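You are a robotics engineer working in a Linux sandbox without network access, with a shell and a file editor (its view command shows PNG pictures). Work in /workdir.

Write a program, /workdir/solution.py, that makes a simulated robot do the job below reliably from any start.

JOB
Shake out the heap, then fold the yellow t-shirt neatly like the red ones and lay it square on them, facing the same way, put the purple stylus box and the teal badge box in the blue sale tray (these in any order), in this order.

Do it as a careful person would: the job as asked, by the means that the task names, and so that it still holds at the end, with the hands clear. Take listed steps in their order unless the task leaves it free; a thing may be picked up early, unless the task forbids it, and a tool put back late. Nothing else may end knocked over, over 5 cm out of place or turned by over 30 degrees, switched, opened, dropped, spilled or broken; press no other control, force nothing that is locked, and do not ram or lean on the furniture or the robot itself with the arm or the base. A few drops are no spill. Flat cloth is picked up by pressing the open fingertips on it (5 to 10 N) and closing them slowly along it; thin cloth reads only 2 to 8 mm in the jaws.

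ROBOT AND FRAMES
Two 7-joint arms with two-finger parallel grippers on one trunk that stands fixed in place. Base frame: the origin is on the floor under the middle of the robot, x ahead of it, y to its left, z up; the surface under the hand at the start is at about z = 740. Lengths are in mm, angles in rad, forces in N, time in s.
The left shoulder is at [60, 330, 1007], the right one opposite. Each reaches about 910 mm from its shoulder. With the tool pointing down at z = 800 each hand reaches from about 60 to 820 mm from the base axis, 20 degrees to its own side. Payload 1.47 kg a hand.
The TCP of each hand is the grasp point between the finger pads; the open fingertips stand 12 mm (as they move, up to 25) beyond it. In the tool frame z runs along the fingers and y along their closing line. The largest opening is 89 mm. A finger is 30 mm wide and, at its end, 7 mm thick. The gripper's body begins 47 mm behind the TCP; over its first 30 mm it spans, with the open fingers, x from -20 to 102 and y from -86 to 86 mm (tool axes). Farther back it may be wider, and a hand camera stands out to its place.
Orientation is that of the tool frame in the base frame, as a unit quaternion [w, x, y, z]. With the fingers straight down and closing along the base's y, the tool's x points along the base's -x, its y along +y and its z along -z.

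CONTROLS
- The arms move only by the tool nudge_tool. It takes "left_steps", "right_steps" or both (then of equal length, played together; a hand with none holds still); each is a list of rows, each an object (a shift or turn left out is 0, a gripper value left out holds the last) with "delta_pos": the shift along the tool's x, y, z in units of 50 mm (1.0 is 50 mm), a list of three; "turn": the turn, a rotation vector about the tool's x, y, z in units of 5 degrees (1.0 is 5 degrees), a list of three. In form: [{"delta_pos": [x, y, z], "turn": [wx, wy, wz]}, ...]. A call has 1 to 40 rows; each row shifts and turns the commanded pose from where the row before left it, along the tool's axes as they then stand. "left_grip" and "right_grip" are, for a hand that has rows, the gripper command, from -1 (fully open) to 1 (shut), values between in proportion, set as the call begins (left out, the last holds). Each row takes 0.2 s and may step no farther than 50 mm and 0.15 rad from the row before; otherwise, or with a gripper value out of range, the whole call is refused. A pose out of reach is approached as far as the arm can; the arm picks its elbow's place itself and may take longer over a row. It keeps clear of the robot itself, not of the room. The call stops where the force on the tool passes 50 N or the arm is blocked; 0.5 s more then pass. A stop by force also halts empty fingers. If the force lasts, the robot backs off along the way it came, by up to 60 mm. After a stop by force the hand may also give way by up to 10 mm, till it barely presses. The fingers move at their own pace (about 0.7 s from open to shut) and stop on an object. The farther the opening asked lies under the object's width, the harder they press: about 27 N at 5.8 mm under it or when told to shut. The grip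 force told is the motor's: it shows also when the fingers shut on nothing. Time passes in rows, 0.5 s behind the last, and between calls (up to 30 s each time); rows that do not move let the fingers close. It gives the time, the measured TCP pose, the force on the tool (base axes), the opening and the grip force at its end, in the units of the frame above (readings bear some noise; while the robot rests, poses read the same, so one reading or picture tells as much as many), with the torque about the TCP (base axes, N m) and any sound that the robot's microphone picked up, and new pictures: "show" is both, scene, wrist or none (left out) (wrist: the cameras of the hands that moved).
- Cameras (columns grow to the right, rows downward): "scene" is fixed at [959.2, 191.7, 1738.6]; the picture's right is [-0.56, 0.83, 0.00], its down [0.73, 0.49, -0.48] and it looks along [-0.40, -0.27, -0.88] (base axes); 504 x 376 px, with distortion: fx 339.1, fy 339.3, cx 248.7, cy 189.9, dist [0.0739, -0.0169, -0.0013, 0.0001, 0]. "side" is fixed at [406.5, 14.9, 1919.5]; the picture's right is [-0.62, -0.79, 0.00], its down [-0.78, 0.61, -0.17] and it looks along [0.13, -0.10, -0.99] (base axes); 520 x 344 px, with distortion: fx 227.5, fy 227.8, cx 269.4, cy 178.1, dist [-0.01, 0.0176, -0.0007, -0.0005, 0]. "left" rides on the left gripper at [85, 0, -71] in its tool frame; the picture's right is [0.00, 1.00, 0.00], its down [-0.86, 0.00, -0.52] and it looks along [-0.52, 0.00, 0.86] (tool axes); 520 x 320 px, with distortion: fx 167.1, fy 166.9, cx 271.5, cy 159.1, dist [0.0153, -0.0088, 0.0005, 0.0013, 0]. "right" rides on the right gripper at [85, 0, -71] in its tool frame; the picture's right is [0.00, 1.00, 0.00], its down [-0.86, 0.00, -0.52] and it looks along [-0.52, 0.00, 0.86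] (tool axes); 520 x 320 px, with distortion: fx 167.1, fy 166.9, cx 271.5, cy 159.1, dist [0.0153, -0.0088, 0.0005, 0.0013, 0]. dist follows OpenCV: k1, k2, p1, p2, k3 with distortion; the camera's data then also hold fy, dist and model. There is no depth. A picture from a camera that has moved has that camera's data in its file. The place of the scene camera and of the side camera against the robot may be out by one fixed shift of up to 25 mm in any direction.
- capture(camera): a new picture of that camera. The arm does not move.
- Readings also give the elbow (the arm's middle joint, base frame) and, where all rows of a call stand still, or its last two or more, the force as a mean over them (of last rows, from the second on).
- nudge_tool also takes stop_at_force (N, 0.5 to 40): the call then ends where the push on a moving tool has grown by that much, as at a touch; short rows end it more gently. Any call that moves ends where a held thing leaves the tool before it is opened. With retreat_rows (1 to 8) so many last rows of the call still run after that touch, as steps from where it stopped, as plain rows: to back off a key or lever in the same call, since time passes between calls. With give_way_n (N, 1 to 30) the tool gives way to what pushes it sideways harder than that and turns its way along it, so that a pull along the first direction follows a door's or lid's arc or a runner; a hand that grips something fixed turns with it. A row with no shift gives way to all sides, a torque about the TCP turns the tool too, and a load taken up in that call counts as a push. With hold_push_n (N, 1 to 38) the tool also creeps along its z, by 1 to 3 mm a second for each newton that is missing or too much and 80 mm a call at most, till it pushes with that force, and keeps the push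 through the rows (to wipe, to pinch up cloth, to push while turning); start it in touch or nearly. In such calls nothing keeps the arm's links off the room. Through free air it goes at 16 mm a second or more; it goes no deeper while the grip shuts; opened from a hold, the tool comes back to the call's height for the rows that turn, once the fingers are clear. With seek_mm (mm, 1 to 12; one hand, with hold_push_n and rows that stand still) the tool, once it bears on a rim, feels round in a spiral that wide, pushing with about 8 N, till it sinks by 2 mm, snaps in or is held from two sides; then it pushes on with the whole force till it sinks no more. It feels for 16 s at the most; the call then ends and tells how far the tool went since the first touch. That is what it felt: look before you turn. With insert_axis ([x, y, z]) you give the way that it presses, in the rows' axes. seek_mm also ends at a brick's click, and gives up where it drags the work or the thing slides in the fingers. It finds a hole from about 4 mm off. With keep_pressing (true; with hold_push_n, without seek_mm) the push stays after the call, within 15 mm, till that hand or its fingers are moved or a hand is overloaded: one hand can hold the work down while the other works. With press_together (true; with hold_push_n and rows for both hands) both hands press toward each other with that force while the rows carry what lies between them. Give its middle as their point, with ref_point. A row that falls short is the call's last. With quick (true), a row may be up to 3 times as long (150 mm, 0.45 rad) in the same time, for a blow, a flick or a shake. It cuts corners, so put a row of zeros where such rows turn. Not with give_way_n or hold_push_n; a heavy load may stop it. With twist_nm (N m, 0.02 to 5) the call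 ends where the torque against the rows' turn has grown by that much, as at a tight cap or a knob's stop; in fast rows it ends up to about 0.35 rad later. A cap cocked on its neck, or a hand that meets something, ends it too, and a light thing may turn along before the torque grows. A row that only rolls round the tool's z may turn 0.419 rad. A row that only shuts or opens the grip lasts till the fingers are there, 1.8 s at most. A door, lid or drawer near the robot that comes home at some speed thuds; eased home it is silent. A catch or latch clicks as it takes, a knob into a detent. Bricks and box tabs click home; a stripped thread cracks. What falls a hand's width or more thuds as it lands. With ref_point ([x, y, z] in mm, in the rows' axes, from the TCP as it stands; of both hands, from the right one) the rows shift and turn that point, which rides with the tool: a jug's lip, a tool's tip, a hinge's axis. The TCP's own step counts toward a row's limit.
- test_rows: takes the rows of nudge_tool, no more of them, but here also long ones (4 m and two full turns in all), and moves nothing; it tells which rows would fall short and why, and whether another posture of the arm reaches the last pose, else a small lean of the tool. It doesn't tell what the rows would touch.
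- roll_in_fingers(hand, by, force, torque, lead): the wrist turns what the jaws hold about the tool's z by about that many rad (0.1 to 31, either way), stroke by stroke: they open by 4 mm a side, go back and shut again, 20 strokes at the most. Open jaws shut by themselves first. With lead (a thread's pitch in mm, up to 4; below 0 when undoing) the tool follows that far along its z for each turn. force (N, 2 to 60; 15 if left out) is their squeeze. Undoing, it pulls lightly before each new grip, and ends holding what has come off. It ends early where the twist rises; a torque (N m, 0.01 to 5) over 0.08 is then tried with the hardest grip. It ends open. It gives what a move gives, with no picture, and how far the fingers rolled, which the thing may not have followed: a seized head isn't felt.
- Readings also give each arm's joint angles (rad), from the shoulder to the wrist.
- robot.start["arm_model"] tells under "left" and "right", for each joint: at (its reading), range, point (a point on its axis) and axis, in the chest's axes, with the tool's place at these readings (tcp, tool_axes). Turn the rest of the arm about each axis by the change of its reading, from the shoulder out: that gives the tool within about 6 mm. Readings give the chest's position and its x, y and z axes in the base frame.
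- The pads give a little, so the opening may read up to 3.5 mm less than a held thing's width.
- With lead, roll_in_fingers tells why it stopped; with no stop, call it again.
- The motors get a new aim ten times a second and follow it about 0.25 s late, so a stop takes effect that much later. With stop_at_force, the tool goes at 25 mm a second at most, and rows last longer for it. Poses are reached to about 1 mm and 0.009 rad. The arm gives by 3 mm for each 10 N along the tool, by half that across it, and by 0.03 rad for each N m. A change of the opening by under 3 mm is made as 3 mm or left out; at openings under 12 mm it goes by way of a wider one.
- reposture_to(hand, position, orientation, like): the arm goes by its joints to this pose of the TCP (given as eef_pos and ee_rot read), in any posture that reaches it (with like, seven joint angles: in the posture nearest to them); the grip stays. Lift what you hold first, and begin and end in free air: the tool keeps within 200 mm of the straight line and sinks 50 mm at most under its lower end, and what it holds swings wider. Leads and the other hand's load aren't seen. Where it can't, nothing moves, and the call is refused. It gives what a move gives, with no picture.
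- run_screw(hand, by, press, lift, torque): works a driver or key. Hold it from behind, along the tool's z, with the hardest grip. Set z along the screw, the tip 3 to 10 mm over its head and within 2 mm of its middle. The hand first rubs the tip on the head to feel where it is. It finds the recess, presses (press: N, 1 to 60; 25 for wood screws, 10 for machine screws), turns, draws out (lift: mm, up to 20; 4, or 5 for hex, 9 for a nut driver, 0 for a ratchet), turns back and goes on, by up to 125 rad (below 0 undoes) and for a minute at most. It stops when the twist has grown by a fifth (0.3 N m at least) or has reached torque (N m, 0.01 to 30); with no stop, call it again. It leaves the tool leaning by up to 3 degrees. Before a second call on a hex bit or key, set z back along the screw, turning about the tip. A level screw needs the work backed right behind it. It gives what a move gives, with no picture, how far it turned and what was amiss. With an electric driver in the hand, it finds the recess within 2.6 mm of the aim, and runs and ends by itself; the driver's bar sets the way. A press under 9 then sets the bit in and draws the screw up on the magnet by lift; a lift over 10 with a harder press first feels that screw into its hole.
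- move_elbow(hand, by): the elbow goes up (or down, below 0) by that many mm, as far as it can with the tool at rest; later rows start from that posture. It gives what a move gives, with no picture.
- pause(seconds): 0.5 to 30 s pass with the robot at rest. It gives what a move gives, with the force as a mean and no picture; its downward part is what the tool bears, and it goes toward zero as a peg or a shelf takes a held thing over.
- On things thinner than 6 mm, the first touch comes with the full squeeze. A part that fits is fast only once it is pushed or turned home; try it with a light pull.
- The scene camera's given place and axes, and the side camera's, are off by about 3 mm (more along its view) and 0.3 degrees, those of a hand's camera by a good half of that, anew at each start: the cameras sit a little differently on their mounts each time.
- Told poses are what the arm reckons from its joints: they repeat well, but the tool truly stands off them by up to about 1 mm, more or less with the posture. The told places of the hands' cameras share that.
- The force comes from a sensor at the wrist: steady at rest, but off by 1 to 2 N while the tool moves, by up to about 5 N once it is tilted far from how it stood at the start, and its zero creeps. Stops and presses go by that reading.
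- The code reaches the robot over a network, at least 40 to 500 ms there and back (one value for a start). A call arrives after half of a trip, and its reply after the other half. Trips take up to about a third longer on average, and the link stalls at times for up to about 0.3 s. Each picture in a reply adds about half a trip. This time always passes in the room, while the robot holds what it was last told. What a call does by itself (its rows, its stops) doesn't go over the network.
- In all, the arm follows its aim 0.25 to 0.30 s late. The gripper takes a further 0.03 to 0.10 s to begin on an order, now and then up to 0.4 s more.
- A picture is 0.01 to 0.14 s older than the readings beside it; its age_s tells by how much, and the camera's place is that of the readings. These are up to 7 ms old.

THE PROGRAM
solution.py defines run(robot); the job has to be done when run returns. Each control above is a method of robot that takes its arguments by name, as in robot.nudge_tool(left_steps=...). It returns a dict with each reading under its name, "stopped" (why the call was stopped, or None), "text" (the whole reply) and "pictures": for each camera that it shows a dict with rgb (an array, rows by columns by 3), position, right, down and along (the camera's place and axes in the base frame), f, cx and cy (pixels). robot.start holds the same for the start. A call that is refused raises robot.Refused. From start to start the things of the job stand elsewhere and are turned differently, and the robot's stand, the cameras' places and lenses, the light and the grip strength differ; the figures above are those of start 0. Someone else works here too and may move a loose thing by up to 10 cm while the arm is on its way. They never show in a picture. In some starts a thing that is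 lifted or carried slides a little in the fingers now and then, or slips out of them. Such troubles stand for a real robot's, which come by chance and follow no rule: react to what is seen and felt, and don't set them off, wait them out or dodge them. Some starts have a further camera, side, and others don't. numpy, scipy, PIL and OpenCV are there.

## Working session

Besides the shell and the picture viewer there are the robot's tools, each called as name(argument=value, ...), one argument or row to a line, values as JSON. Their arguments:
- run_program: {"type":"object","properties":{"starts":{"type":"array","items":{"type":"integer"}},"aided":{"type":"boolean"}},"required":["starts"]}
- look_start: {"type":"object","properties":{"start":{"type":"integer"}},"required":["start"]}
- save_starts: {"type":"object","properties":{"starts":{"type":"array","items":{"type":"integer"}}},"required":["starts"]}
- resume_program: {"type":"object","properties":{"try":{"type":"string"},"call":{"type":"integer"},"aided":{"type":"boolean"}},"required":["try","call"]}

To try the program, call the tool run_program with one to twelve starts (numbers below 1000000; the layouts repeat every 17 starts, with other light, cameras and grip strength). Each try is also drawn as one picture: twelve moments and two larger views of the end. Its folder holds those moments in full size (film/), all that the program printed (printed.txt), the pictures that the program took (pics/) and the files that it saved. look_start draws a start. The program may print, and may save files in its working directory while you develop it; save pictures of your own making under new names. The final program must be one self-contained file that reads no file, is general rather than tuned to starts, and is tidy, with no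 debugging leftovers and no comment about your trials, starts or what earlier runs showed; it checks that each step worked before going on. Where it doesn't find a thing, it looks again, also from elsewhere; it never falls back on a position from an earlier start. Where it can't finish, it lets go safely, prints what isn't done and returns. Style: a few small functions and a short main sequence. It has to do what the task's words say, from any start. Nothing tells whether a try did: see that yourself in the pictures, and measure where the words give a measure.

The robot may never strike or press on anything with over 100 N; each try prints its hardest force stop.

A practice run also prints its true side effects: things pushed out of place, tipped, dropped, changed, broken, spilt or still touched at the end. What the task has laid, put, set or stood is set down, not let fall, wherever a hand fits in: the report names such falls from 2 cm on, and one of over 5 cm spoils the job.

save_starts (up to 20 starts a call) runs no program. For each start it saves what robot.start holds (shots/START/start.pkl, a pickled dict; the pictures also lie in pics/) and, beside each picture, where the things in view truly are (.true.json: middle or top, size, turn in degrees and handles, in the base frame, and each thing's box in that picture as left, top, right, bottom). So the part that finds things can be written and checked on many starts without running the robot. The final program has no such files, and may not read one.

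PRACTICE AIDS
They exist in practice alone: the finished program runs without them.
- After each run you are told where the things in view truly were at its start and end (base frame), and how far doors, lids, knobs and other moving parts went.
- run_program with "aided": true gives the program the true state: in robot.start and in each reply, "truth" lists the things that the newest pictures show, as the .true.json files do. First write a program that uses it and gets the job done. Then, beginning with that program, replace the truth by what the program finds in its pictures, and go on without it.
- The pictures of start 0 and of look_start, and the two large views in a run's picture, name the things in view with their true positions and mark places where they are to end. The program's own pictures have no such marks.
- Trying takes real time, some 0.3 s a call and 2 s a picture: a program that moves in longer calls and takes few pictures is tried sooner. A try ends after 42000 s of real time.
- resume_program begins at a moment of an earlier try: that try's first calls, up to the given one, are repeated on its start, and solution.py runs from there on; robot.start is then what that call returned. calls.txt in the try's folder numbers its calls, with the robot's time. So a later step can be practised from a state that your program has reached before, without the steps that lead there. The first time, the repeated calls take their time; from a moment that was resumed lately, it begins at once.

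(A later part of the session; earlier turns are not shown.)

View /workdir/runs/017_start35/film.png

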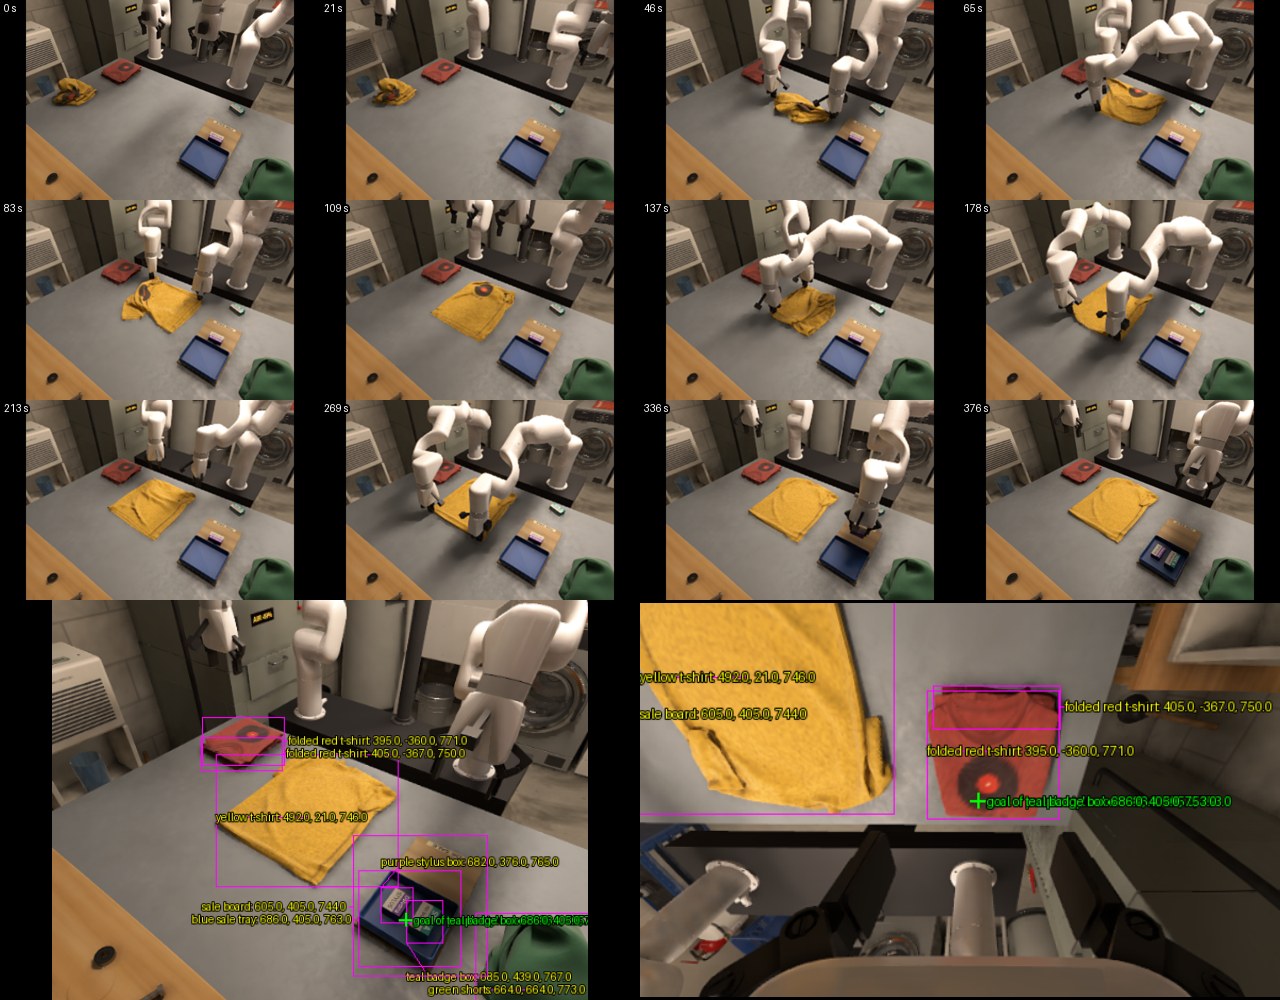

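View /workdir/runs/017_start42/film.png

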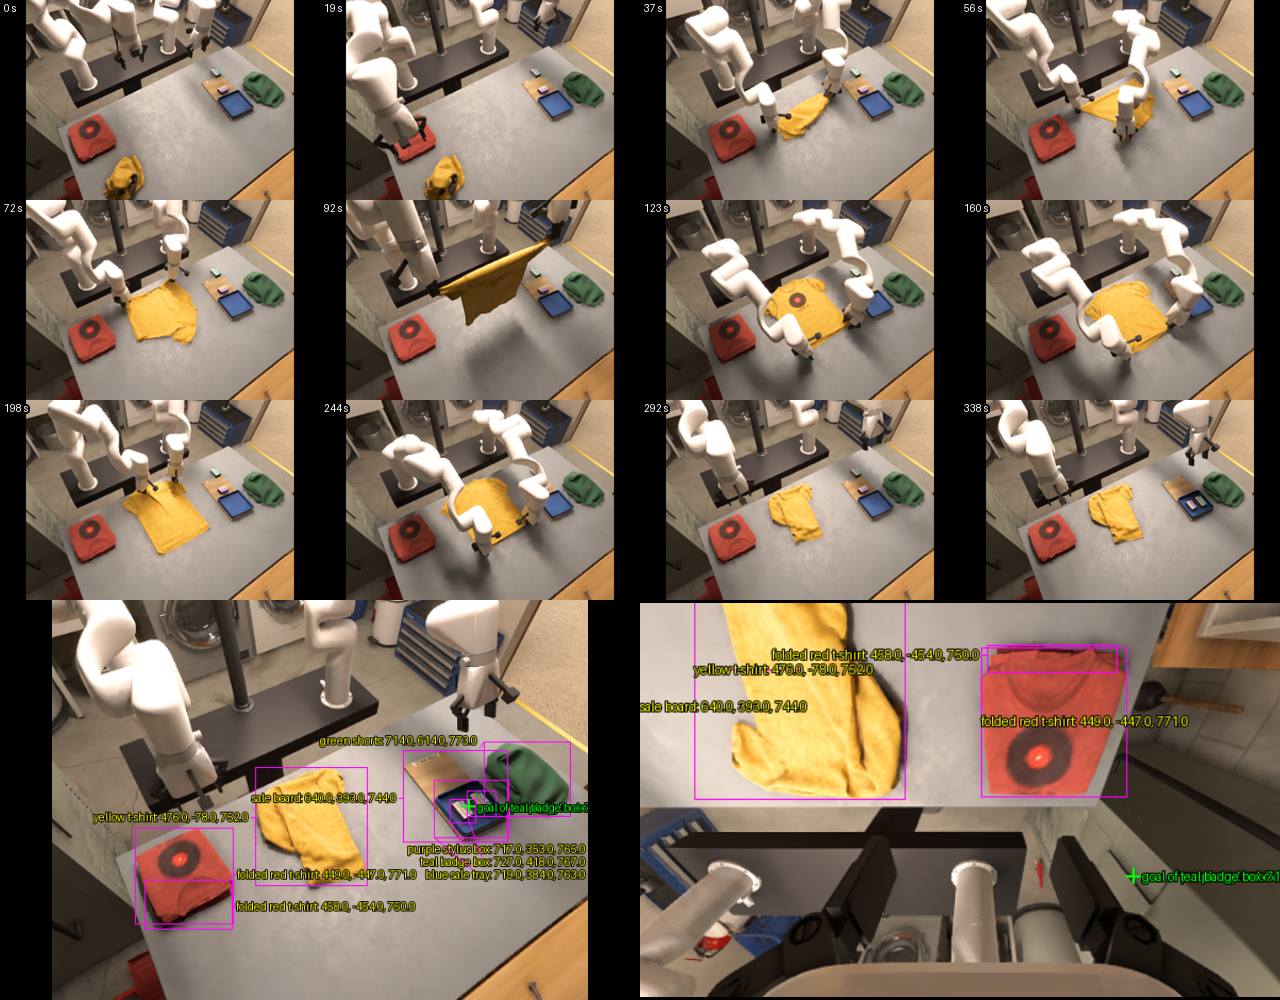

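```bash
cd /workdir && python3 dev/mv.py runs/017_start34 runs/017_start41 runs/017_start43 | cut -c1-150
```

```text
== runs/017_start34
7 23:26  [702 -529] area 25 views 3 ink 0 | [631,-521] [707,-505] [724,-627] [653,-453] n[802,-584] 0.17
     >> trail
      11 23:48 carry<trail r26 t=34.8 R[624,-459,1361] F[0,0,0] w0.0 STOP stopped in row 13 (right hand): the held thing left the tool; the commanded 
     !! trail Trouble('an arm was held up: stopped in row 13 (right hand): the held thing left the tool; the commanded pose is now the measured one')
16 23:49  [607 -424] area 40 views 3 ink 0 | [497,-375] [454,-425] [512,-355] [655,-479] n[631,-316] 0.24
     >> trail
22 00:14  [589 -104] area 48 ink 0 | [544,102] [488,48] [558,-200] [613,-159] n[604,-274] 0.28
     >> spread ([621,-339] [505,115])
29 00:39  [438 -139] area 86 ink 0 | [382,94] [389,79] [635,-180] [516,-279] n[398,-337] 0.48
     >> spread ([635,-169] [347,-367])
36 00:55  [503 -149] area 109 ink 917 | [660,-275] [681,-1] [374,43] [353,-193] n[352,-238] 0.61
     fit [688 -134] 176.2 score 0.26 flat - print - hem 302 cuffs [163 337] [186 338]
     >> lay_from_hem {left:[670,-18,741,-89,4] right:[675,-280,740,91,0]}
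41 01:05  [526 -45] area 137 ink 1868 | [726,-170] [743,108] [404,153] [447,-165] n[309,-96] 0.75
     fit [742 -36] 179.6 score 0.31 flat - print Y hem 306 cuffs [184 336] [173 331]
     >> spread ([339,113] [347,-189])
48 01:18  [529 -141] area 142 ink 1898 | [738,-273] [744,8] [401,50] [472,-324] n[315,-171] 0.79
     fit [744 -151] 179.7 score 0.33 flat - print Y hem 314 cuffs [203 340] [191 262]
     >> turn_hem {left:[739,-14,746,104,-26] right:[735,-282,740,90,0]} 0
53 01:25  [522 -112] area 75 ink 0 | [386,-20] [657,-7] [735,-144] [317,-164] n[529,-198] 0.43
     fit [529 -0] 269.6 score 0.26 flat - print - hem 326 cuffs [187 220] [151 188]
     >> lay_from_hem {left:[380,-9,740,0,0] right:[668,-11,740,0,0]}
58 01:34  [530 -59] area 147 ink 0 | [719,108] [731,-174] [461,-211] [365,123] n[314,-103] 0.81
     fit [742 -44] 183.8 score 0.40 flat - print - hem 337 cuffs [205 356] [206 256]
     >> lay_from_hem {left:[721,115,740,-86,2] right:[740,-180,741,94,4]}
63 01:42  [533 -55] area 153 ink 0 | [741,106] [754,-179] [440,-199] [371,115] n[304,-90] 0.84
     fit [755 -42] 183.5 score 0.53 flat - print - hem 332 cuffs [199 371] [198 281]
     >> lay_from_hem {left:[736,102,743,-88,14] right:[744,-179,742,92,10]}
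68 01:50  [529 -47] area 153 ink 0 | [742,107] [756,-186] [424,-189] [380,130] n[300,-67] 0.84
     fit [751 -42] 181.4 score 0.53 flat - print - hem 330 cuffs [200 373] [198 283]
     >> spread ([341,141] [359,-225])
75 02:00  [523 -134] area 161 ink 0 | [747,36] [733,-289] [392,-271] [374,48] n[294,-146] 0.89
     fit [751 -133] 181.0 score 0.64 flat Y print - hem 326 cuffs [212 315] [199 286]
     >> lay_from_hem {left:[743,6,745,-75,24] right:[743,-274,740,90,0]}
80 02:09  [510 -34] area 165 ink 0 | [739,132] [735,-194] [394,-186] [373,149] n[284,-42] 0.9
     fit [741 -34] 180.7 score 0.65 flat Y print - hem 328 cuffs [221 317] [210 276]
     fit [743 -58] 177.9 score 0.40 flat - print - hem 254 cuffs [222 310] [96 311]
     squared folding its sides block [520 -32] -0.3 458x210 out 14
     squared folding it in half block [383 -36] 0.0 228x214 out 8
     squared laying it on the pile block [411 -535] -1.9 226x217 out 11
111 02:38  [472 -573] area 18 views 3 ink 0 | [525,-481] [511,-600] [419,-602] [436,-503] n[523,-547] 0.29
     >> trail
      113 02:39 pinch<trail r6 t=398.6 R[475,-574,816] F[-1,0,4] w29.6 ELBOW [85.0, -540.0, 1215.9]
      114 02:43 pinch<trail r2 t=405.7 R[474,-574,828] F[0,0,0] w3.1 ELBOW [81.1, -537.0, 1219.9]
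     !! trail Trouble('an arm was held up: it fell short')
      122 02:48 photograph<lane_pictures r8 t=429.6 R[472,-167,1149] F[0,0,0] w88.8 ELBOW [242.9, -497.1, 1173.0]
      123 02:48 photograph<lane_pictures r6 t=432.0 L[470,92,1149] F[-1,0,1] w88.8 R[472,-167,1149] F[0,0,0] w88.8 ELBOW [242.1, -497.0, 1172.9]
123 02:48  [518 -94] area 53 ink 0 | [581,-279] [466,-316] [616,-78] [536,-136] n[558,81] 0.31
     >> spread ([566,117] [474,-319])
      124 02:48 pinch<spread r7 t=435.2 L[559,106,767] F[0,0,2] w39.7 R[472,-304,767] F[-1,0,4] w39.7 ELBOW [172.0, -605.1, 1028.2]
      125 02:50 pinch<spread r2 t=438.1 L[558,106,778] F[0,0,0] w4.4 R[472,-304,777] F[0,1,0] w4.8 ELBOW [169.9, -605.0, 1033.8]
      128 02:56 carry<spread r21 t=450.8 L[346,108,775] F[1,0,0] w4.4 R[349,-354,774] F[0,0,0] w4.4 ELBOW [21.0, -624.0, 1028.1]
      129 02:57 release<spread r5 t=453.5 L[346,108,865] F[0,0,0] w44.3 R[349,-355,863] F[0,0,0] w43.7 ELBOW [25.0, -622.1, 1050.0]
      130 02:57 photograph<lane_pictures r6 t=456.5 L[469,93,1150] F[0,0,0] w88.8 R[471,-167,1148] F[0,0,0] w88.8 ELBOW [211.0, -499.0, 1199.8]
130 02:57  [455 -105] area 124 ink 0 | [614,-307] [341,-360] [507,-21] [616,83] n[342,103] 0.7
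     fit [456 119] 253.3 score 0.28 flat - print - hem 307 cuffs [67 245] [268 366]
     >> lay_from_hem {left:[338,115,740,-8,0] right:[605,78,740,-8,0]}
135 03:08  [525 -37] area 138 ink 0 | [359,-233] [271,63] [555,-25] [742,-194] n[734,86] 0.77
     fit [311 -80] 20.6 score 0.49 flat - print - hem 319 cuffs [263 357] [109 260]
     >> spread ([756,-117] [726,125])
142 03:17  [514 -107] area 115 ink 528 | [673,-283] [674,19] [443,-90] [398,-254] n[370,-51] 0.64
     >> spread ([700,-9] [320,-237])
      147 03:28 carry<spread r21 t=527.0 L[348,117,775] F[0,-1,0] w2.7 R[347,-365,775] F[1,1,4] w6.3 ELBOW [23.0, -540.1, 1213.9]
      148 03:29 release<spread r5 t=529.8 L[348,116,866] F[0,0,0] w43.7 R[347,-364,864] F[0,0,0] w44.3 ELBOW [-27.9, -542.9, 1194.9]
149 03:30  [434 -132] area 90 ink 0 | [548,-65] [400,91] [612,-100] [402,-316] n[435,-305] 0.5
     >> spread ([608,-97] [338,111])
156 03:42  [457 -184] area 86 ink 1697 | [306,-215] [319,-10] [365,-282] [630,-222] n[564,-311] 0.49
     fit [309 -127] -6.0 score 0.26 flat - print Y hem 319 cuffs [176 235] [77 168]
     >> turn_hem {left:[334,28,740,82,0] right:[295,-251,740,82,0]} 0
161 03:47  [498 -119] area 79 ink 0 | [412,2] [611,9] [581,-275] [398,-104] n[488,-151] 0.44
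     fit [510 6] 270.3 score 0.27 flat - print - hem 310 cuffs [163 242] [111 243]
     >> lay_from_hem {left:[371,-3,740,-1,0] right:[647,-8,740,-1,0]}
166 03:55  [544 -38] area 131 ink 0 | [741,78] [743,-141] [369,-100] [419,56] n[306,-30] 0.72
     fit [741 -30] 181.9 score 0.40 flat - print - hem 336 cuffs [156 252] [167 240]
     >> lay_from_hem {left:[727,113,741,-87,6] right:[741,-179,741,93,6]}
171 04:02  [544 -34] area 135 ink 0 | [743,75] [750,-142] [382,-52] [403,64] n[302,-15] 0.74
     fit [744 -33] 179.9 score 0.41 flat - print - hem 336 cuffs [160 246] [164 248]
     >> lay_from_hem {left:[725,116,741,-89,4] right:[736,-186,740,91,0]}
176 04:10  [551 -30] area 133 ink 0 | [737,74] [750,-147] [348,-142] [425,70] n[313,-5] 0.73
     fit [748 -33] 178.5 score 0.37 flat - print - hem 338 cuffs [154 250] [162 254]
     >> spread ([386,119] [358,-153])
183 04:21  [522 -127] area 141 ink 0 | [726,33] [727,-291] [327,-296] [386,-3] n[359,-134] 0.78
     fit [321 -112] -3.7 score 0.38 flat - print - hem 335 cuffs [171 251] [179 391]
     >> turn_hem {left:[341,32,740,86,0] right:[320,-264,740,86,0]} 0
188 04:28  [505 -101] area 83 ink 0 | [681,-163] [391,-244] [327,-19] [642,-60] n[489,-1] 0.47
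     >> spread ([686,-177] [320,-23])
195 04:48  [454 -171] area 90 ink 0 | [502,-342] [644,-149] [335,92] [511,-315] n[470,-58] 0.51
     >> spread ([646,-141] [342,-339])
     !! shake_out Trouble('the shirt could not be spread out flat')
     !! pick_box Trouble('the teal badge box is not in the hand')
== runs/017_start41
7 23:27  [780 -363] area 29 views 3 ink 0 | [697,-354] [773,-338] [790,-460] [719,-286] n[868,-417] 0.17
     >> trail
13 23:44  [573 44] area 50 ink 551 | [563,49] [571,-70] [600,-157] [528,204] n[651,32] 0.3
     >> spread ([608,-154] [514,254])
20 00:24  [488 69] area 108 ink 888 | [608,254] [673,-16] [358,-212] [388,214] n[481,9] 0.61
     fit [646 135] 194.3 score 0.35 flat - print Y hem 307 cuffs [183 254] [267 350]
     >> lay_from_hem {left:[605,248,740,-76,0] right:[670,-13,740,104,0]}
25 00:38  [514 -4] area 161 ink 0 | [745,142] [744,-149] [437,-180] [404,175] n[288,-19] 0.89
     fit [744 -5] 180.3 score 0.58 flat - print - hem 318 cuffs [214 290] [208 291]
     >> spread ([336,166] [340,-182])
32 00:51  [543 24] area 164 ink 0 | [769,199] [771,-147] [448,-156] [418,218] n[311,10] 0.9
     fit [771 25] 180.9 score 0.65 flat Y print - hem 344 cuffs [211 369] [200 290]
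     fit [773 10] 178.7 score 0.42 flat - print - hem 268 cuffs [216 345] [99 300]
     squared folding its sides block [548 31] 0.7 461x212 out 10
     squared folding it in half block [411 36] 4.5 222x217 out 32
50 01:18  [406 35] area 50 ink 0 | [276,85] [287,-24] [445,-4] [421,88] n[318,11] 0.29
     >> spread ([504,150] [272,-60])
57 01:31  [507 90] area 105 ink 926 | [429,22] [383,-166] [699,7] [456,177] n[628,214] 0.59
     >> spread ([702,2] [368,198])
64 01:43  [462 77] area 79 ink 1808 | [549,166] [639,48] [366,-174] [521,223] n[541,40] 0.45
     >> spread ([640,44] [360,-176])
71 01:56  [526 29] area 138 ink 700 | [649,231] [377,215] [365,-165] [751,-56] n[511,-174] 0.77
     fit [518 235] 272.7 score 0.30 flat - print Y hem 324 cuffs [207 368] [233 291]
     >> lay_from_hem {left:[659,216,740,0,0] right:[373,216,740,0,0]}
77 02:03  [552 -11] area 146 ink 0 | [762,123] [770,-154] [424,-202] [364,126] n[308,-49] 0.81
     fit [770 -12] 179.1 score 0.53 flat - print - hem 336 cuffs [176 390] [198 345]
     >> lay_from_hem {left:[762,127,745,-81,22] right:[759,-155,745,83,22]}
82 02:10  [535 -5] area 145 ink 0 | [750,134] [736,-144] [442,-189] [355,124] n[297,-45] 0.8
     fit [755 1] 180.3 score 0.45 flat - print - hem 334 cuffs [172 398] [187 308]
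     >> lay_from_hem {left:[741,140,743,-88,12] right:[750,-141,745,90,24]}
87 02:15  [545 2] area 146 ink 0 | [766,131] [756,-140] [450,-180] [368,136] n[302,-30] 0.81
     fit [765 -3] 177.8 score 0.47 flat - print - hem 330 cuffs [172 398] [187 310]
     >> spread ([370,182] [354,-154])
94 02:22  [540 13] area 155 ink 0 | [755,188] [753,-145] [459,-160] [361,163] n[309,-13] 0.86
     fit [764 26] 183.3 score 0.59 flat - print - hem 320 cuffs [198 401] [201 286]
     >> lay_from_hem {left:[749,165,744,-88,16] right:[761,-101,745,78,22]}
99 02:29  [525 -12] area 161 ink 0 | [758,155] [757,-169] [431,-186] [358,159] n[295,-20] 0.89
     fit [754 -10] 180.2 score 0.64 flat Y print - hem 334 cuffs [212 391] [211 280]
     fit [755 -25] 178.3 score 0.39 flat - print - hem 264 cuffs [212 391] [105 340]
     squared folding its sides block [525 -5] -0.7 468x208 out 22
     squared folding it in half block [384 -2] 2.9 237x214 out 24
      122 02:58 photograph<look_down r7 t=429.6 R[404,-396,1092] F[0,0,0] w88.8 ELBOW [-60.0, -491.1, 1227.2]
     squared laying it on the pile block [463 -398] 3.0 224x226 out 12
== runs/017_start43
7 23:27  [701 -351] area 21 views 3 ink 0 | [643,-371] [709,-330] [768,-438] [640,-300] n[826,-369] 0.18
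     >> trail
13 23:42  [573 56] area 54 ink 263 | [558,46] [561,-108] [682,-16] [487,205] n[638,60] 0.32
     >> spread ([607,-130] [507,246])
20 00:00  [469 33] area 100 ink 1735 | [504,41] [329,-153] [649,-101] [364,203] n[573,168] 0.56
     >> spread ([645,-108] [335,-188])
27 00:29  [501 15] area 131 ink 0 | [578,-98] [333,-132] [359,188] [753,-15] n[560,181] 0.72
     fit [317 30] -5.6 score 0.28 flat - print - hem 317 cuffs [194 266] [171 286]
     >> turn_hem {left:[331,167,740,-94,0] right:[312,-111,740,-94,0]} 180
32 00:39  [511 78] area 76 ink 0 | [635,152] [667,-11] [344,-1] [518,127] n[339,136] 0.44
     fit [517 -27] 88.4 score 0.20 flat - print - hem 336 cuffs [185 186] [207 173]
     >> lay_from_hem {left:[667,-18,740,0,2] right:[368,-14,740,0,0]}
37 00:50  [573 8] area 140 ink 0 | [482,108] [742,156] [724,-179] [314,17] n[512,-175] 0.78
     fit [620 197] 260.1 score 0.27 flat - print - hem 315 cuffs [276 231] [193 333]
     >> spread ([457,-166] [743,-178])
44 01:04  [565 32] area 146 hidden 3 ink 0 | [819,146] [736,-160] [344,-111] [532,132] n[333,108] 0.82
     fit [781 -13] 165.3 score 0.49 flat - print - hem 321 cuffs [163 244] [216 386]
     >> lay_from_hem {left:[820,130,746,-165,-26] right:[739,-143,741,75,6]}
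49 01:12  [506 -8] area 163 ink 0 | [734,154] [736,-153] [353,-234] [396,162] n[274,-13] 0.9
     fit [736 2] 181.7 score 0.61 flat - print - hem 318 cuffs [196 298] [234 377]
     >> spread ([315,168] [337,-196])
56 01:19  [523 19] area 163 ink 0 | [754,190] [742,-142] [402,-215] [406,174] n[291,24] 0.91
     fit [751 17] 178.9 score 0.64 flat - print - hem 336 cuffs [198 310] [231 348]
     >> lay_from_hem {left:[748,160,746,-92,26] right:[738,-124,743,88,12]}
61 01:26  [515 -4] area 165 ink 0 | [736,180] [736,-154] [398,-177] [394,179] n[280,-18] 0.92
     fit [743 3] 182.3 score 0.61 flat Y print - hem 338 cuffs [211 344] [207 345]
     fit [747 -18] 179.7 score 0.37 flat - print - hem 260 cuffs [209 321] [89 327]
     squared folding its sides block [517 4] 3.0 463x211 out 7
     squared folding it in half block [377 -6] 1.5 235x214 out 31
79 01:44  [373 -5] area 52 ink 0 | [248,43] [248,-52] [389,-37] [391,58] n[284,-28] 0.3
     >> spread ([497,-102] [223,88])
86 01:58  [476 -61] area 90 ink 2068 | [379,155] [471,-24] [478,-142] [674,-21] n[540,-203] 0.52
     >> spread ([675,-16] [339,-152])
93 02:09  [443 -34] area 72 ink 1924 | [613,-40] [547,-159] [503,-130] [345,214] n[526,-3] 0.42
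     >> spread ([613,-34] [337,212])
100 02:15  [509 7] area 140 ink 1771 | [362,-178] [561,-243] [753,79] [356,204] n[521,205] 0.78
     >> spread ([765,78] [325,-180])
107 02:24  [480 20] area 106 ink 0 | [362,-211] [539,-59] [345,268] [681,-107] n[569,155] 0.6
     >> spread ([677,-114] [341,278])
114 02:30  [506 22] area 126 ink 0 | [694,-147] [655,196] [327,264] [359,-239] n[452,30] 0.72
     fit [687 31] 182.7 score 0.46 flat - print - hem 336 cuffs [256 350] [253 343]
     >> lay_from_hem {left:[659,173,740,-85,0] right:[687,-123,740,95,0]}
119 02:38  [516 23] area 166 ink 2217 | [745,-161] [739,176] [406,213] [391,-160] n[283,32] 0.92
     fit [745 19] 179.0 score 0.60 flat Y print Y hem 328 cuffs [219 367] [211 369]
     >> turn_hem {left:[735,153,741,-90,4] right:[741,-127,744,-90,-16]} 180
124 02:43  [511 101] area 86 ink 0 | [678,-19] [365,-21] [316,127] [671,210] n[502,198] 0.48
     fit [507 -22] 90.0 score 0.32 flat - print - hem 330 cuffs [196 218] [172 207]
     >> lay_from_hem {left:[656,-19,740,-2,0] right:[362,-6,740,-2,0]}
129 02:51  [543 -8] area 163 ink 0 | [741,187] [765,-128] [441,-229] [361,157] n[308,-36] 0.91
     >> spread ([431,-230] [753,182])
136 03:00  [501 -7] area 101 ink 458 | [343,273] [588,39] [357,-241] [678,135] n[593,-140] 0.58
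     >> spread ([675,140] [339,-242])
143 03:11  [501 8] area 122 ink 345 | [684,174] [651,-168] [349,-230] [360,276] n[467,13] 0.69
     fit [676 -4] 177.5 score 0.48 flat - print - hem 337 cuffs [270 337] [249 316]
     >> lay_from_hem {left:[676,150,740,-94,0] right:[654,-148,740,86,0]}
148 03:16  [516 -1] area 167 ink 0 | [744,181] [743,-163] [405,-171] [391,155] n[283,-3] 0.93
     fit [745 2] 180.7 score 0.62 flat Y print - hem 336 cuffs [210 306] [216 311]
     fit [748 -17] 178.3 score 0.36 flat - print - hem 264 cuffs [208 300] [94 305]
     squared folding its sides block [518 6] 0.9 468x201 out 10
     squared folding it in half block [377 4] -1.4 230x210 out 12
     squared laying it on the pile block [403 -388] 2.8 230x211 out 5
```

```bash
cd /workdir && python3 dev/mv.py runs/017_start{37,38,46,47,48,49,50} | cut -c1-150; grep -A400 'find_tray' runs/017_start38/log.txt | awk '/check_stack/{p=1} p' | grep -v '^      ' | cut -c1-190 | sed -n '8,70p'
```

```text
== runs/017_start37
8 23:26  [664 -539] area 26 views 3 ink 0 | [593,-546] [665,-517] [704,-634] [603,-475] n[773,-577] 0.17
     >> trail
14 23:53  [513 -119] area 52 ink 0 | [482,-99] [538,-260] [539,-322] [454,56] n[567,-123] 0.31
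     >> spread ([547,-325] [453,109])
21 00:21  [425 -76] area 109 ink 1283 | [552,122] [589,-210] [304,-354] [334,103] n[435,-113] 0.6
     fit [578 -45] 187.4 score 0.38 flat - print Y hem 337 cuffs [198 266] [274 311]
     >> lay_from_hem {left:[545,101,740,-83,0] right:[583,-195,740,97,0]}
26 00:34  [462 -25] area 168 ink 0 | [689,152] [695,-195] [331,-200] [342,210] n[231,-37] 0.94
     fit [692 -23] 181.1 score 0.64 flat Y print - hem 340 cuffs [248 340] [215 301]
     fit [700 -44] 177.9 score 0.39 flat - print - hem 258 cuffs [244 349] [97 370]
     squared folding its sides block [472 -24] 0.0 466x210 out 10
     squared folding it in half block [334 -19] 3.6 230x214 out 9
     squared laying it on the pile block [355 -539] -4.8 233x223 out 9
== runs/017_start38
      1 23:26 unwind r0 t=3.8 L[450,330,1050] F[0,0,0] w89.0 R[392,-247,1055] F[0,0,0] w89.0 ELBOW [51.1, -498.0, 1253.0]
8 23:27  [676 -563] area 29 views 3 ink 0 | [595,-566] [667,-537] [706,-654] [605,-495] n[775,-597] 0.17
     >> trail
14 23:50  [490 -66] area 47 ink 0 | [497,-71] [410,-155] [535,-245] [429,71] n[531,-77] 0.29
     >> spread ([542,-254] [432,132])
21 00:08  [407 -65] area 108 ink 817 | [537,141] [574,-190] [279,-331] [321,101] n[423,-93] 0.61
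     fit [560 -29] 187.3 score 0.40 flat - print Y hem 336 cuffs [195 262] [270 315]
     >> lay_from_hem {left:[532,118,740,-83,0] right:[567,-178,740,97,0]}
26 00:25  [444 -20] area 170 ink 0 | [676,158] [671,-181] [318,-188] [297,225] n[207,-32] 0.93
     fit [676 -18] 181.1 score 0.64 flat Y print - hem 342 cuffs [253 367] [216 310]
     fit [679 -35] 180.5 score 0.44 flat - print - hem 270 cuffs [260 361] [91 278]
     squared folding its sides block [447 -19] 1.3 463x210 out 17
     squared folding it in half block [308 -23] -1.0 238x210 out 13
     squared laying it on the pile block [349 -510] 0.7 239x214 out 9
     !! pick_box Trouble('the teal badge box is no longer where it was')
     !! pick_box Trouble('the teal badge box is no longer where it was')
     !! pick_box Trouble('the teal badge box is no longer where it was')
     !! pick_box Trouble('the teal badge box is no longer where it was')
     !! pick_box Trouble('the teal badge box is no longer where it was')
== runs/017_start46
7 23:27  [726 -386] area 27 views 3 ink 0 | [657,-352] [734,-366] [705,-485] [703,-297] n[793,-473] 0.17
     >> trail
13 23:40  [549 3] area 51 ink 0 | [535,-6] [616,-119] [556,-195] [487,160] n[610,-31] 0.3
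     >> spread ([555,-200] [505,224])
20 23:59  [473 23] area 104 ink 1325 | [604,207] [628,-123] [350,-246] [389,197] n[497,-9] 0.59
     fit [622 51] 185.7 score 0.38 flat - print Y hem 328 cuffs [195 271] [268 297]
     >> lay_from_hem {left:[597,192,740,-84,0] right:[627,-96,740,96,0]}
25 00:18  [519 -0] area 160 ink 0 | [740,180] [730,-156] [417,-179] [406,194] n[301,-16] 0.9
     fit [745 3] 180.6 score 0.61 flat - print - hem 336 cuffs [208 356] [226 310]
     >> lay_from_hem {left:[729,157,740,-89,0] right:[735,-137,742,91,8]}
30 00:35  [512 -11] area 163 ink 0 | [732,164] [731,-169] [388,-175] [399,171] n[283,-24] 0.91
     fit [740 -7] 180.9 score 0.66 flat Y print - hem 334 cuffs [209 358] [213 281]
     fit [745 -20] 179.7 score 0.37 flat - print - hem 247 cuffs [210 360] [92 368]
     squared folding its sides block [520 2] 1.0 456x204 out 10
     squared folding it in half block [386 0] 1.7 222x205 out 14
     squared laying it on the pile block [410 -409] 5.5 224x224 out 11
== runs/017_start47
7 23:25  [787 -327] area 30 views 3 ink 25 | [711,-291] [788,-306] [758,-425] [758,-237] n[846,-414] 0.17
     >> trail
13 23:48  [555 101] area 48 ink 0 | [473,123] [606,-14] [626,-72] [496,254] n[558,110] 0.28
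     >> spread ([599,-98] [505,322])
20 00:25  [428 76] area 76 ink 646 | [582,156] [450,-152] [378,-121] [402,274] n[513,90] 0.43
     >> spread ([581,160] [347,-128])
27 00:44  [478 78] area 88 ink 226 | [369,271] [438,-42] [347,-83] [679,152] n[506,-56] 0.5
     >> spread ([689,166] [369,272])
34 00:57  [516 90] area 147 ink 0 | [263,257] [557,225] [791,73] [349,-88] n[576,-98] 0.81
     >> spread ([795,88] [341,-92])
41 01:08  [502 63] area 130 ink 0 | [685,-124] [688,220] [365,326] [317,-167] n[438,50] 0.72
     fit [687 57] 178.4 score 0.47 flat - print - hem 340 cuffs [267 340] [235 366]
     >> lay_from_hem {left:[682,201,740,-91,0] right:[677,-101,740,89,0]}
46 01:16  [509 80] area 176 ink 2069 | [751,-98] [746,238] [369,333] [421,-153] n[279,66] 0.95
     fit [742 81] 181.3 score 0.60 flat Y print Y hem 338 cuffs [265 358] [240 329]
     >> turn_hem {left:[745,225,740,-90,0] right:[743,-67,745,-95,-24]} 180
51 01:21  [519 99] area 86 ink 0 | [675,-16] [357,-28] [320,99] [653,196] n[495,197] 0.48
     fit [511 -26] 88.7 score 0.30 flat - print - hem 326 cuffs [195 234] [183 202]
     >> lay_from_hem {left:[663,-20,740,0,2] right:[374,-22,740,0,0]}
56 01:33  [529 69] area 161 ink 0 | [759,220] [745,-86] [396,-178] [419,276] n[297,84] 0.88
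     fit [758 66] 177.0 score 0.61 flat - print - hem 319 cuffs [204 342] [260 342]
     >> spread ([383,250] [341,-80])
63 01:44  [538 87] area 162 ink 0 | [756,260] [770,-81] [431,-94] [426,283] n[304,75] 0.9
     fit [766 91] 181.4 score 0.62 flat - print - hem 342 cuffs [216 338] [198 288]
     >> lay_from_hem {left:[753,239,742,-88,10] right:[767,-52,746,71,26]}
68 01:51  [510 67] area 165 ink 0 | [743,235] [735,-105] [412,-129] [432,249] n[284,73] 0.9
     fit [742 62] 178.5 score 0.60 flat Y print - hem 342 cuffs [223 315] [214 294]
     fit [743 39] 174.5 score 0.34 flat - print - hem 268 cuffs [223 321] [105 370]
     squared folding its sides block [516 72] -3.0 471x217 out 17
     squared folding it in half block [385 78] 2.4 227x226 out 30
     squared laying it on the pile block [454 -325] 3.8 223x229 out 12
== runs/017_start48
7 23:25  [778 -324] area 29 views 3 ink 139 | [700,-293] [778,-302] [756,-423] [743,-235] n[844,-405] 0.17
     >> trail
13 23:47  [552 100] area 50 ink 0 | [515,86] [519,-91] [578,-86] [492,235] n[610,131] 0.29
     >> spread ([586,-87] [500,319])
20 00:24  [416 99] area 57 ink 0 | [533,113] [357,-132] [358,-130] [378,260] n[504,82] 0.33
     >> spread ([532,131] [352,-133])
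27 00:43  [395 128] area 42 ink 0 | [361,230] [376,-66] [362,-70] [547,250] n[368,189] 0.25
     >> spread ([552,243] [322,233])
34 00:57  [497 30] area 55 ink 0 | [345,14] [653,56] [664,-1] [344,191] n[384,6] 0.32
     >> spread ([666,55] [348,197])
41 01:11  [473 79] area 111 ink 2078 | [528,20] [363,-160] [670,-56] [345,344] n[569,215] 0.63
     >> spread ([670,-55] [342,-169])
48 01:23  [527 72] area 156 ink 0 | [594,-197] [335,-112] [358,260] [765,103] n[573,281] 0.87
     fit [448 -150] 73.0 score 0.46 flat - print - hem 293 cuffs [258 339] [228 341]
     >> lay_from_hem {left:[597,-186,743,-19,14] right:[346,-98,740,-19,0]}
53 01:31  [511 64] area 160 ink 0 | [748,203] [752,-79] [363,-136] [400,248] n[281,48] 0.89
     fit [749 53] 179.4 score 0.45 flat - print - hem 302 cuffs [226 318] [221 361]
     >> spread ([342,247] [338,-105])
60 01:42  [536 78] area 160 ink 0 | [760,248] [773,-82] [440,-127] [391,284] n[304,56] 0.89
     fit [765 86] 182.9 score 0.61 flat - print - hem 326 cuffs [227 352] [189 334]
     >> lay_from_hem {left:[753,226,742,-88,10] right:[770,-49,745,66,24]}
65 01:49  [508 66] area 168 ink 0 | [744,230] [745,-108] [412,-121] [395,290] n[277,60] 0.93
     fit [741 64] 180.2 score 0.60 flat Y print - hem 336 cuffs [239 343] [211 284]
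     fit [741 37] 175.5 score 0.34 flat - print - hem 250 cuffs [235 343] [98 368]
     squared folding its sides block [516 71] -0.7 468x208 out 14
     squared folding it in half block [392 75] -2.7 211x217 out 16
     squared laying it on the pile block [441 -325] 0.7 218x218 out 8
== runs/017_start49
7 23:26  [729 -344] area 21 views 3 ink 0 | [675,-373] [738,-326] [805,-429] [667,-302] n[857,-357] 0.18
     >> trail
13 23:49  [573 107] area 51 ink 0 | [550,79] [572,-22] [606,-94] [517,275] n[639,105] 0.3
     >> spread ([612,-95] [508,317])
20 00:17  [457 123] area 97 ink 1027 | [559,302] [587,14] [329,-140] [375,278] n[473,81] 0.55
     >> spread ([620,43] [324,-141])
27 00:40  [504 96] area 135 ink 1442 | [560,349] [384,252] [353,-109] [747,72] n[530,-113] 0.75
     >> spread ([750,83] [348,289])
34 00:57  [461 87] area 105 ink 0 | [526,178] [339,301] [643,220] [352,-165] n[559,-43] 0.59
     >> spread ([646,227] [356,-159])
41 01:10  [485 64] area 126 ink 0 | [646,-118] [677,212] [355,329] [316,-183] n[429,62] 0.71
     fit [668 49] 175.0 score 0.48 flat - print - hem 340 cuffs [259 340] [262 353]
     >> lay_from_hem {left:[668,199,740,-95,0] right:[640,-102,740,85,0]}
46 01:17  [518 65] area 163 ink 2153 | [748,-100] [741,234] [414,270] [370,-117] n[290,66] 0.9
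     fit [747 67] 180.1 score 0.68 flat Y print Y hem 342 cuffs [212 353] [218 365]
     >> turn_hem {left:[732,220,740,-89,0] right:[740,-76,746,-90,-26]} 180
51 01:23  [526 98] area 80 ink 0 | [681,-11] [355,-9] [305,90] [668,205] n[506,203] 0.45
     fit [520 -16] 89.6 score 0.28 flat - print - hem 338 cuffs [188 218] [177 180]
     >> lay_from_hem {left:[666,-13,740,-1,2] right:[365,-5,740,-1,0]}
56 01:31  [527 63] area 157 ink 0 | [733,239] [731,-94] [406,-186] [364,240] n[303,55] 0.87
     fit [756 73] 180.5 score 0.52 flat Y print - hem 340 cuffs [206 383] [257 340]
     fit [766 57] 178.0 score 0.33 flat - print - hem 249 cuffs [205 383] [82 275]
     squared folding its sides block [538 93] -2.6 454x211 out 14
     squared folding it in half block [408 85] -13.2 215x223 out 20
     squared laying it on the pile block [419 -331] -5.4 226x225 out 11
== runs/017_start50
7 23:25  [750 -332] area 29 views 3 ink 0 | [672,-350] [740,-311] [794,-422] [672,-278] n[854,-356] 0.18
     >> trail
13 23:49  [559 92] area 49 ink 0 | [529,56] [558,12] [616,-107] [488,239] n[620,82] 0.29
     >> spread ([621,-107] [493,303])
20 00:16  [468 105] area 107 ink 1325 | [601,303] [631,-37] [356,-163] [389,283] n[478,63] 0.6
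     fit [620 129] 185.1 score 0.39 flat - print Y hem 339 cuffs [197 272] [272 288]
     >> lay_from_hem {left:[595,284,740,-85,0] right:[622,-17,740,95,0]}
25 00:32  [511 56] area 168 ink 0 | [745,238] [744,-113] [372,-121] [387,284] n[278,42] 0.94
     fit [742 58] 181.5 score 0.64 flat Y print - hem 344 cuffs [244 352] [211 382]
     fit [745 37] 179.5 score 0.43 flat - print - hem 260 cuffs [250 342] [89 335]
     squared folding its sides block [519 58] 0.5 461x206 out 12
     squared folding it in half block [371 58] 3.0 237x209 out 17
     squared laying it on the pile block [389 -337] 12.1 232x217 out 12
53 01:05 check_stack<check_stack r2 t=153.5 real=4 R[451,-331,1250] F[0,0,0] w88.3
54 01:05 photograph<look_down r4 t=155.4 real=6 L[533,402,1081] F[0,0,0] w88.3
<< find_tray block [643. 279.] -1.3 152x166
55 01:05 photograph<look_down r4 t=157.0 real=6 L[394,422,1054] F[0,0,0] w88.3
<< locate_box ([521,280] 273)
>> pick_box  purple stylus box [521,280] 273 block [643. 279.] -1.3 152x166
56 01:06 photograph<pick_box r5 t=159.3 real=10 L[523,283,877] F[0,0,0] w88.3
57 01:06 pick_box<sell_box r2 t=160.7 real=5 L[519,283,814] F[0,0,0] w88.3
58 01:06 touch_down<pick_box r7 t=162.8 real=7 L[520,283,779] F[0,0,0] w88.3
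59 01:06 pick_box<sell_box r6 t=165.1 real=11 L[520,282,829] F[0,0,0] w59.2
<< pick_box 60
>> place_box  purple stylus box 60 block [643. 279.] -1.3 152x166 -1
60 01:06 place_box<sell_box r6 t=167.0 real=12 L[644,248,822] F[0,1,0] w59.2
61 01:06 touch_down<place_box r9 t=169.7 real=15 L[644,248,783] F[0,0,0] w59.2 STOP stopped in row 9 (left hand): the force on the tool changed by as much as was asked; the commanded pose no
62 01:07 place_box<sell_box r5 t=171.4 real=8 L[642,245,885] F[0,0,0] w69.4
63 01:07 photograph<look_down r7 t=173.6 real=8 L[533,400,1080] F[0,0,0] w89.0
<< find_tray block [642. 279.] -0.0 152x166
64 01:07 photograph<look_down r4 t=175.3 real=6 L[533,279,1040] F[0,0,0] w89.0
<< locate_box ([647,252] 177)
65 01:07 photograph<look_down r4 t=177.3 real=6 L[533,400,1080] F[0,0,0] w89.0
<< find_tray block [642. 279.] 0.0 152x166
66 01:07 photograph<look_down r4 t=178.9 real=7 L[393,420,1054] F[0,0,0] w89.0
67 01:07 photograph<look_down r4 t=180.7 real=7 L[570,330,1039] F[1,0,0] w89.0
<< locate_box ([621,606] 189)
>> pick_box  teal badge box [621,606] 189 block [642. 279.] 0.0 152x166
68 01:07 photograph<pick_box r5 t=183.5 real=11 L[622,604,875] F[0,0,0] w89.0
!! pick_box Trouble('the teal badge box is no longer where it was')
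>> put_aside  block [642. 279.] 0.0 152x166
69 01:07 put_aside<sell_box r3 t=185.9 real=9 L[621,606,895] F[0,0,0] w89.0
70 01:08 photograph<look_down r5 t=187.8 real=7 L[533,400,1080] F[0,0,0] w89.0
<< find_tray block [642. 278.] -2.5 151x165
71 01:08 photograph<look_down r4 t=189.5 real=7 L[393,420,1054] F[1,0,0] w89.0
72 01:08 photograph<look_down r4 t=191.5 real=8 L[570,330,1039] F[1,0,0] w89.0
<< locate_box ([600,600] 195)
>> pick_box  teal badge box [600,600] 195 block [642. 278.] -2.5 151x165
73 01:08 photograph<pick_box r5 t=194.3 real=9 L[602,599,876] F[0,0,0] w89.0
!! pick_box Trouble('the teal badge box is no longer where it was')
>> put_aside  block [642. 278.] -2.5 151x165
74 01:08 put_aside<sell_box r3 t=196.1 real=7 L[601,599,896] F[0,0,0] w89.0
75 01:08 photograph<look_down r4 t=198.4 real=11 L[534,400,1080] F[0,0,0] w89.0
<< find_tray block [642. 278.] -1.0 151x165
76 01:08 photograph<look_down r4 t=200.0 real=7 L[393,420,1054] F[1,0,-1] w89.0
<< locate_box ([380,305] 147)
>> pick_box  teal badge box [380,305] 147 block [642. 278.] -1.0 151x165
77 01:09 photograph<pick_box r4 t=201.8 real=9 L[380,305,875] F[1,0,0] w89.0
!! pick_box Trouble('the teal badge box is no longer where it was')
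>> put_aside  block [642. 278.] -1.0 151x165
78 01:09 put_aside<sell_box r3 t=203.4 real=6 L[380,305,896] F[0,0,0] w89.0
79 01:09 photograph<look_down r4 t=205.1 real=8 L[534,400,1081] F[0,0,-1] w89.0
<< find_tray block [642. 279.] -1.9 152x165
80 01:09 photograph<look_down r4 t=206.7 real=7 L[393,420,1054] F[1,0,-1] w89.0
81 01:09 photograph<look_down r4 t=208.7 real=8 L[570,330,1039] F[1,0,-1] w89.0
<< locate_box ([599,598] 195)
>> pick_box  teal badge box [599,598] 195 block [642. 279.] -1.9 152x165
82 01:09 photograph<pick_box r5 t=211.7 real=12 L[601,597,876] F[0,0,0] w89.0
!! pick_box Trouble('the teal badge box is no longer where it was')
>> put_aside  block [642. 279.] -1.9 152x165
83 01:09 put_aside<sell_box r3 t=214.1 real=9 L[600,597,896] F[0,0,0] w89.0
84 01:10 photograph<look_down r4 t=216.0 real=7 L[533,400,1080] F[1,0,0] w89.0
<< find_tray block [643. 278.] 0.0 152x166
85 01:10 photograph<look_down r4 t=217.6 real=8 L[392,420,1054] F[0,0,-1] w89.0
86 01:10 photograph<look_down r4 t=220.2 real=12 L[570,330,1041] F[1,0,0] w89.0
<< locate_box ([596,601] 192)
```

```bash
cd /workdir && grep -v '^      ' runs/017_start34/log.txt | awk '/forced/{p=1} p' | cut -c1-220 | sed -n '1,32p'; echo; grep -v '^      ' runs/017_start34/log.txt | grep -B8 -A16 '!! pick_box' | cut -c1-200
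```

```text
TROUBLE Trouble('forced')
>> lay_down  
107 02:37 lay_down<lay_down r3 t=384.1 real=7 L[398,347,1094] F[0,0,0] w60.5
108 02:37 lay_down<lay_down r3 t=385.9 real=6 R[648,-486,1017] F[0,0,0] w59.6
<< lay_down True
109 02:38 photograph<lane_pictures r6 t=389.6 real=17 L[470,95,1148] F[-1,0,0] w88.8 R[470,-168,1148] F[0,0,0] w88.8
110 02:38 find_shirt<shake_out r3 t=391.9 real=10 L[398,347,1094] F[0,-1,0] w88.8
111 02:38 photograph<look_down r6 t=394.4 real=10 R[379,-520,1139] F[0,0,0] w88.8 ELBOW [-50.2, -484.0, 1237.1]
<< find_shirt sight [ 472. -573.] area 18 hidden 0 views 3 ink 0
>> trail  
112 02:38 trail<shake_out r1 t=396.3 real=7 L[399,348,1094] F[0,0,1] w88.8 ELBOW [-49.0, -483.9, 1236.9]
>> pinch  {right:[472,-573,789,0,0]} 30 170
113 02:39 pinch<trail r6 t=398.6 real=33 R[475,-574,816] F[-1,0,4] w29.6 ELBOW [85.0, -540.0, 1215.9]
114 02:43 pinch<trail r2 t=405.7 real=245 R[474,-574,828] F[0,0,0] w3.1 ELBOW [81.1, -537.0, 1219.9]
115 02:45 carry<trail r26 t=412.3 real=149 R[510,94,777] F[0,0,1] w3.1
116 02:47 release<trail r5 t=414.9 real=79 R[510,93,842] F[0,0,0] w44.3 | n: row 5 (row 5: joint 1 at its end (1 is at the shoulder); short by 27.0 mm and 0.0 rad) right joints allow a turn about the tool's z of: [
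!! trail Trouble('an arm was held up: it fell short')
TROUBLE Trouble('an arm was held up: it fell short')
>> lay_down  
117 02:47 lay_down<lay_down r3 t=417.0 real=9 L[399,348,1094] F[0,0,0] w60.1
118 02:47 lay_down<lay_down r5 t=418.7 real=6 R[512,91,873] F[0,0,0] w60.5 | n: row 3 (row 3: joint 1 at its end (1 is at the shoulder); short by 10.0 mm and 0.0 rad) right joints allow a turn about the tool's z of: [
<< lay_down True
119 02:47 photograph<lane_pictures r5 t=420.5 real=9 L[399,348,1094] F[0,0,0] w88.8 R[513,90,884] F[0,0,0] w88.8 | n: row 1 (row 1: joint 1 at its end (1 is at the shoulder); short by 80.0 mm and 0.017 rad) left joints a
120 02:47 photograph<lane_pictures r6 t=423.2 real=10 L[456,148,1137] F[0,0,0] w88.8 | he arm can: row 5 (row 5: the arm would meet the other arm; short by 14.0 mm and 0.017 rad) right_eef_pos: [513.5, 89.2, 884.2] right
121 02:47 unwind<photograph r0 t=426.1 real=11 L[450,330,1050] F[1,0,0] w88.8 R[513,90,884] F[0,0,0] w88.8
122 02:48 photograph<lane_pictures r8 t=429.6 real=11 R[472,-167,1149] F[0,0,0] w88.8 ELBOW [242.9, -497.1, 1173.0]
123 02:48 photograph<lane_pictures r6 t=432.0 real=8 L[470,92,1149] F[-1,0,1] w88.8 R[472,-167,1149] F[0,0,0] w88.8 ELBOW [242.1, -497.0, 1172.9]
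<< find_shirt sight [518. -94.] area 53 hidden 0 views 2 ink 0
>> spread   ([566,117] [474,-319])
>> pinch  {left:[558,106,740,54,0] right:[470,-305,740,-73,0]} 40
124 02:48 pinch<spread r7 t=435.2 real=25 L[559,106,767] F[0,0,2] w39.7 R[472,-304,767] F[-1,0,4] w39.7 ELBOW [172.0, -605.1, 1028.2]
125 02:50 pinch<spread r2 t=438.1 real=87 L[558,106,778] F[0,0,0] w4.4 R[472,-304,777] F[0,1,0] w4.8 ELBOW [169.9, -605.0, 1033.8]

<< find_tray block [675. 258.] -3.9 147x159
217 05:03 photograph<look_down r4 t=783.3 real=14 L[392,421,1054] F[-1,0,0] w88.8
<< locate_box ([410,281] 333)
>> pick_box  teal badge box [410,281] 333 block [675. 258.] -3.9 147x159
218 05:03 photograph<pick_box r4 t=785.6 real=13 L[409,282,876] F[0,0,0] w88.8
219 05:03 pick_box<sell_box r2 t=787.7 real=12 L[408,283,813] F[0,-1,0] w67.6
220 05:04 touch_down<pick_box r7 t=790.1 real=15 L[408,284,778] F[0,0,0] w67.6
221 05:04 pick_box<sell_box r6 t=792.8 real=16 L[408,283,829] F[0,0,0] w34.9
!! pick_box Trouble('the teal badge box is not in the hand')
>> put_aside  block [675. 258.] -3.9 147x159
222 05:04 put_aside<sell_box r4 t=794.9 real=11 L[408,283,895] F[0,0,0] w46.8
223 05:04 photograph<look_down r4 t=796.8 real=11 L[533,401,1081] F[-2,0,0] w88.8
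<< find_tray block [675. 257.] -4.1 147x159
224 05:04 photograph<look_down r4 t=798.9 real=9 L[392,421,1054] F[-1,-1,0] w88.8
<< locate_box ([335,312] 333)
>> pick_box  teal badge box [335,312] 333 block [675. 257.] -4.1 147x159
225 05:05 photograph<pick_box r4 t=801.3 real=10 L[334,314,875] F[0,0,0] w88.8
226 05:05 pick_box<sell_box r2 t=803.4 real=10 L[335,309,814] F[0,0,0] w67.6
227 05:05 touch_down<pick_box r7 t=805.9 real=13 L[335,309,778] F[0,0,0] w67.6
228 05:05 pick_box<sell_box r6 t=808.4 real=17 L[335,309,828] F[0,0,-1] w39.7
<< pick_box 40
>> place_box  teal badge box 40 block [675. 257.] -4.1 147x159 1
229 05:06 place_box<sell_box r10 t=811.5 real=23 L[677,291,821] F[0,0,-1] w39.7
230 05:06 touch_down<place_box r9 t=814.3 real=20 L[677,290,791] F[0,0,0] w39.7 STOP stopped in row 8 (left hand): the force on the tool changed by as much as was asked; the commanded pose now li
231 05:06 place_box<sell_box r5 t=817.1 real=18 L[677,290,884] F[0,0,-1] w50.0
```

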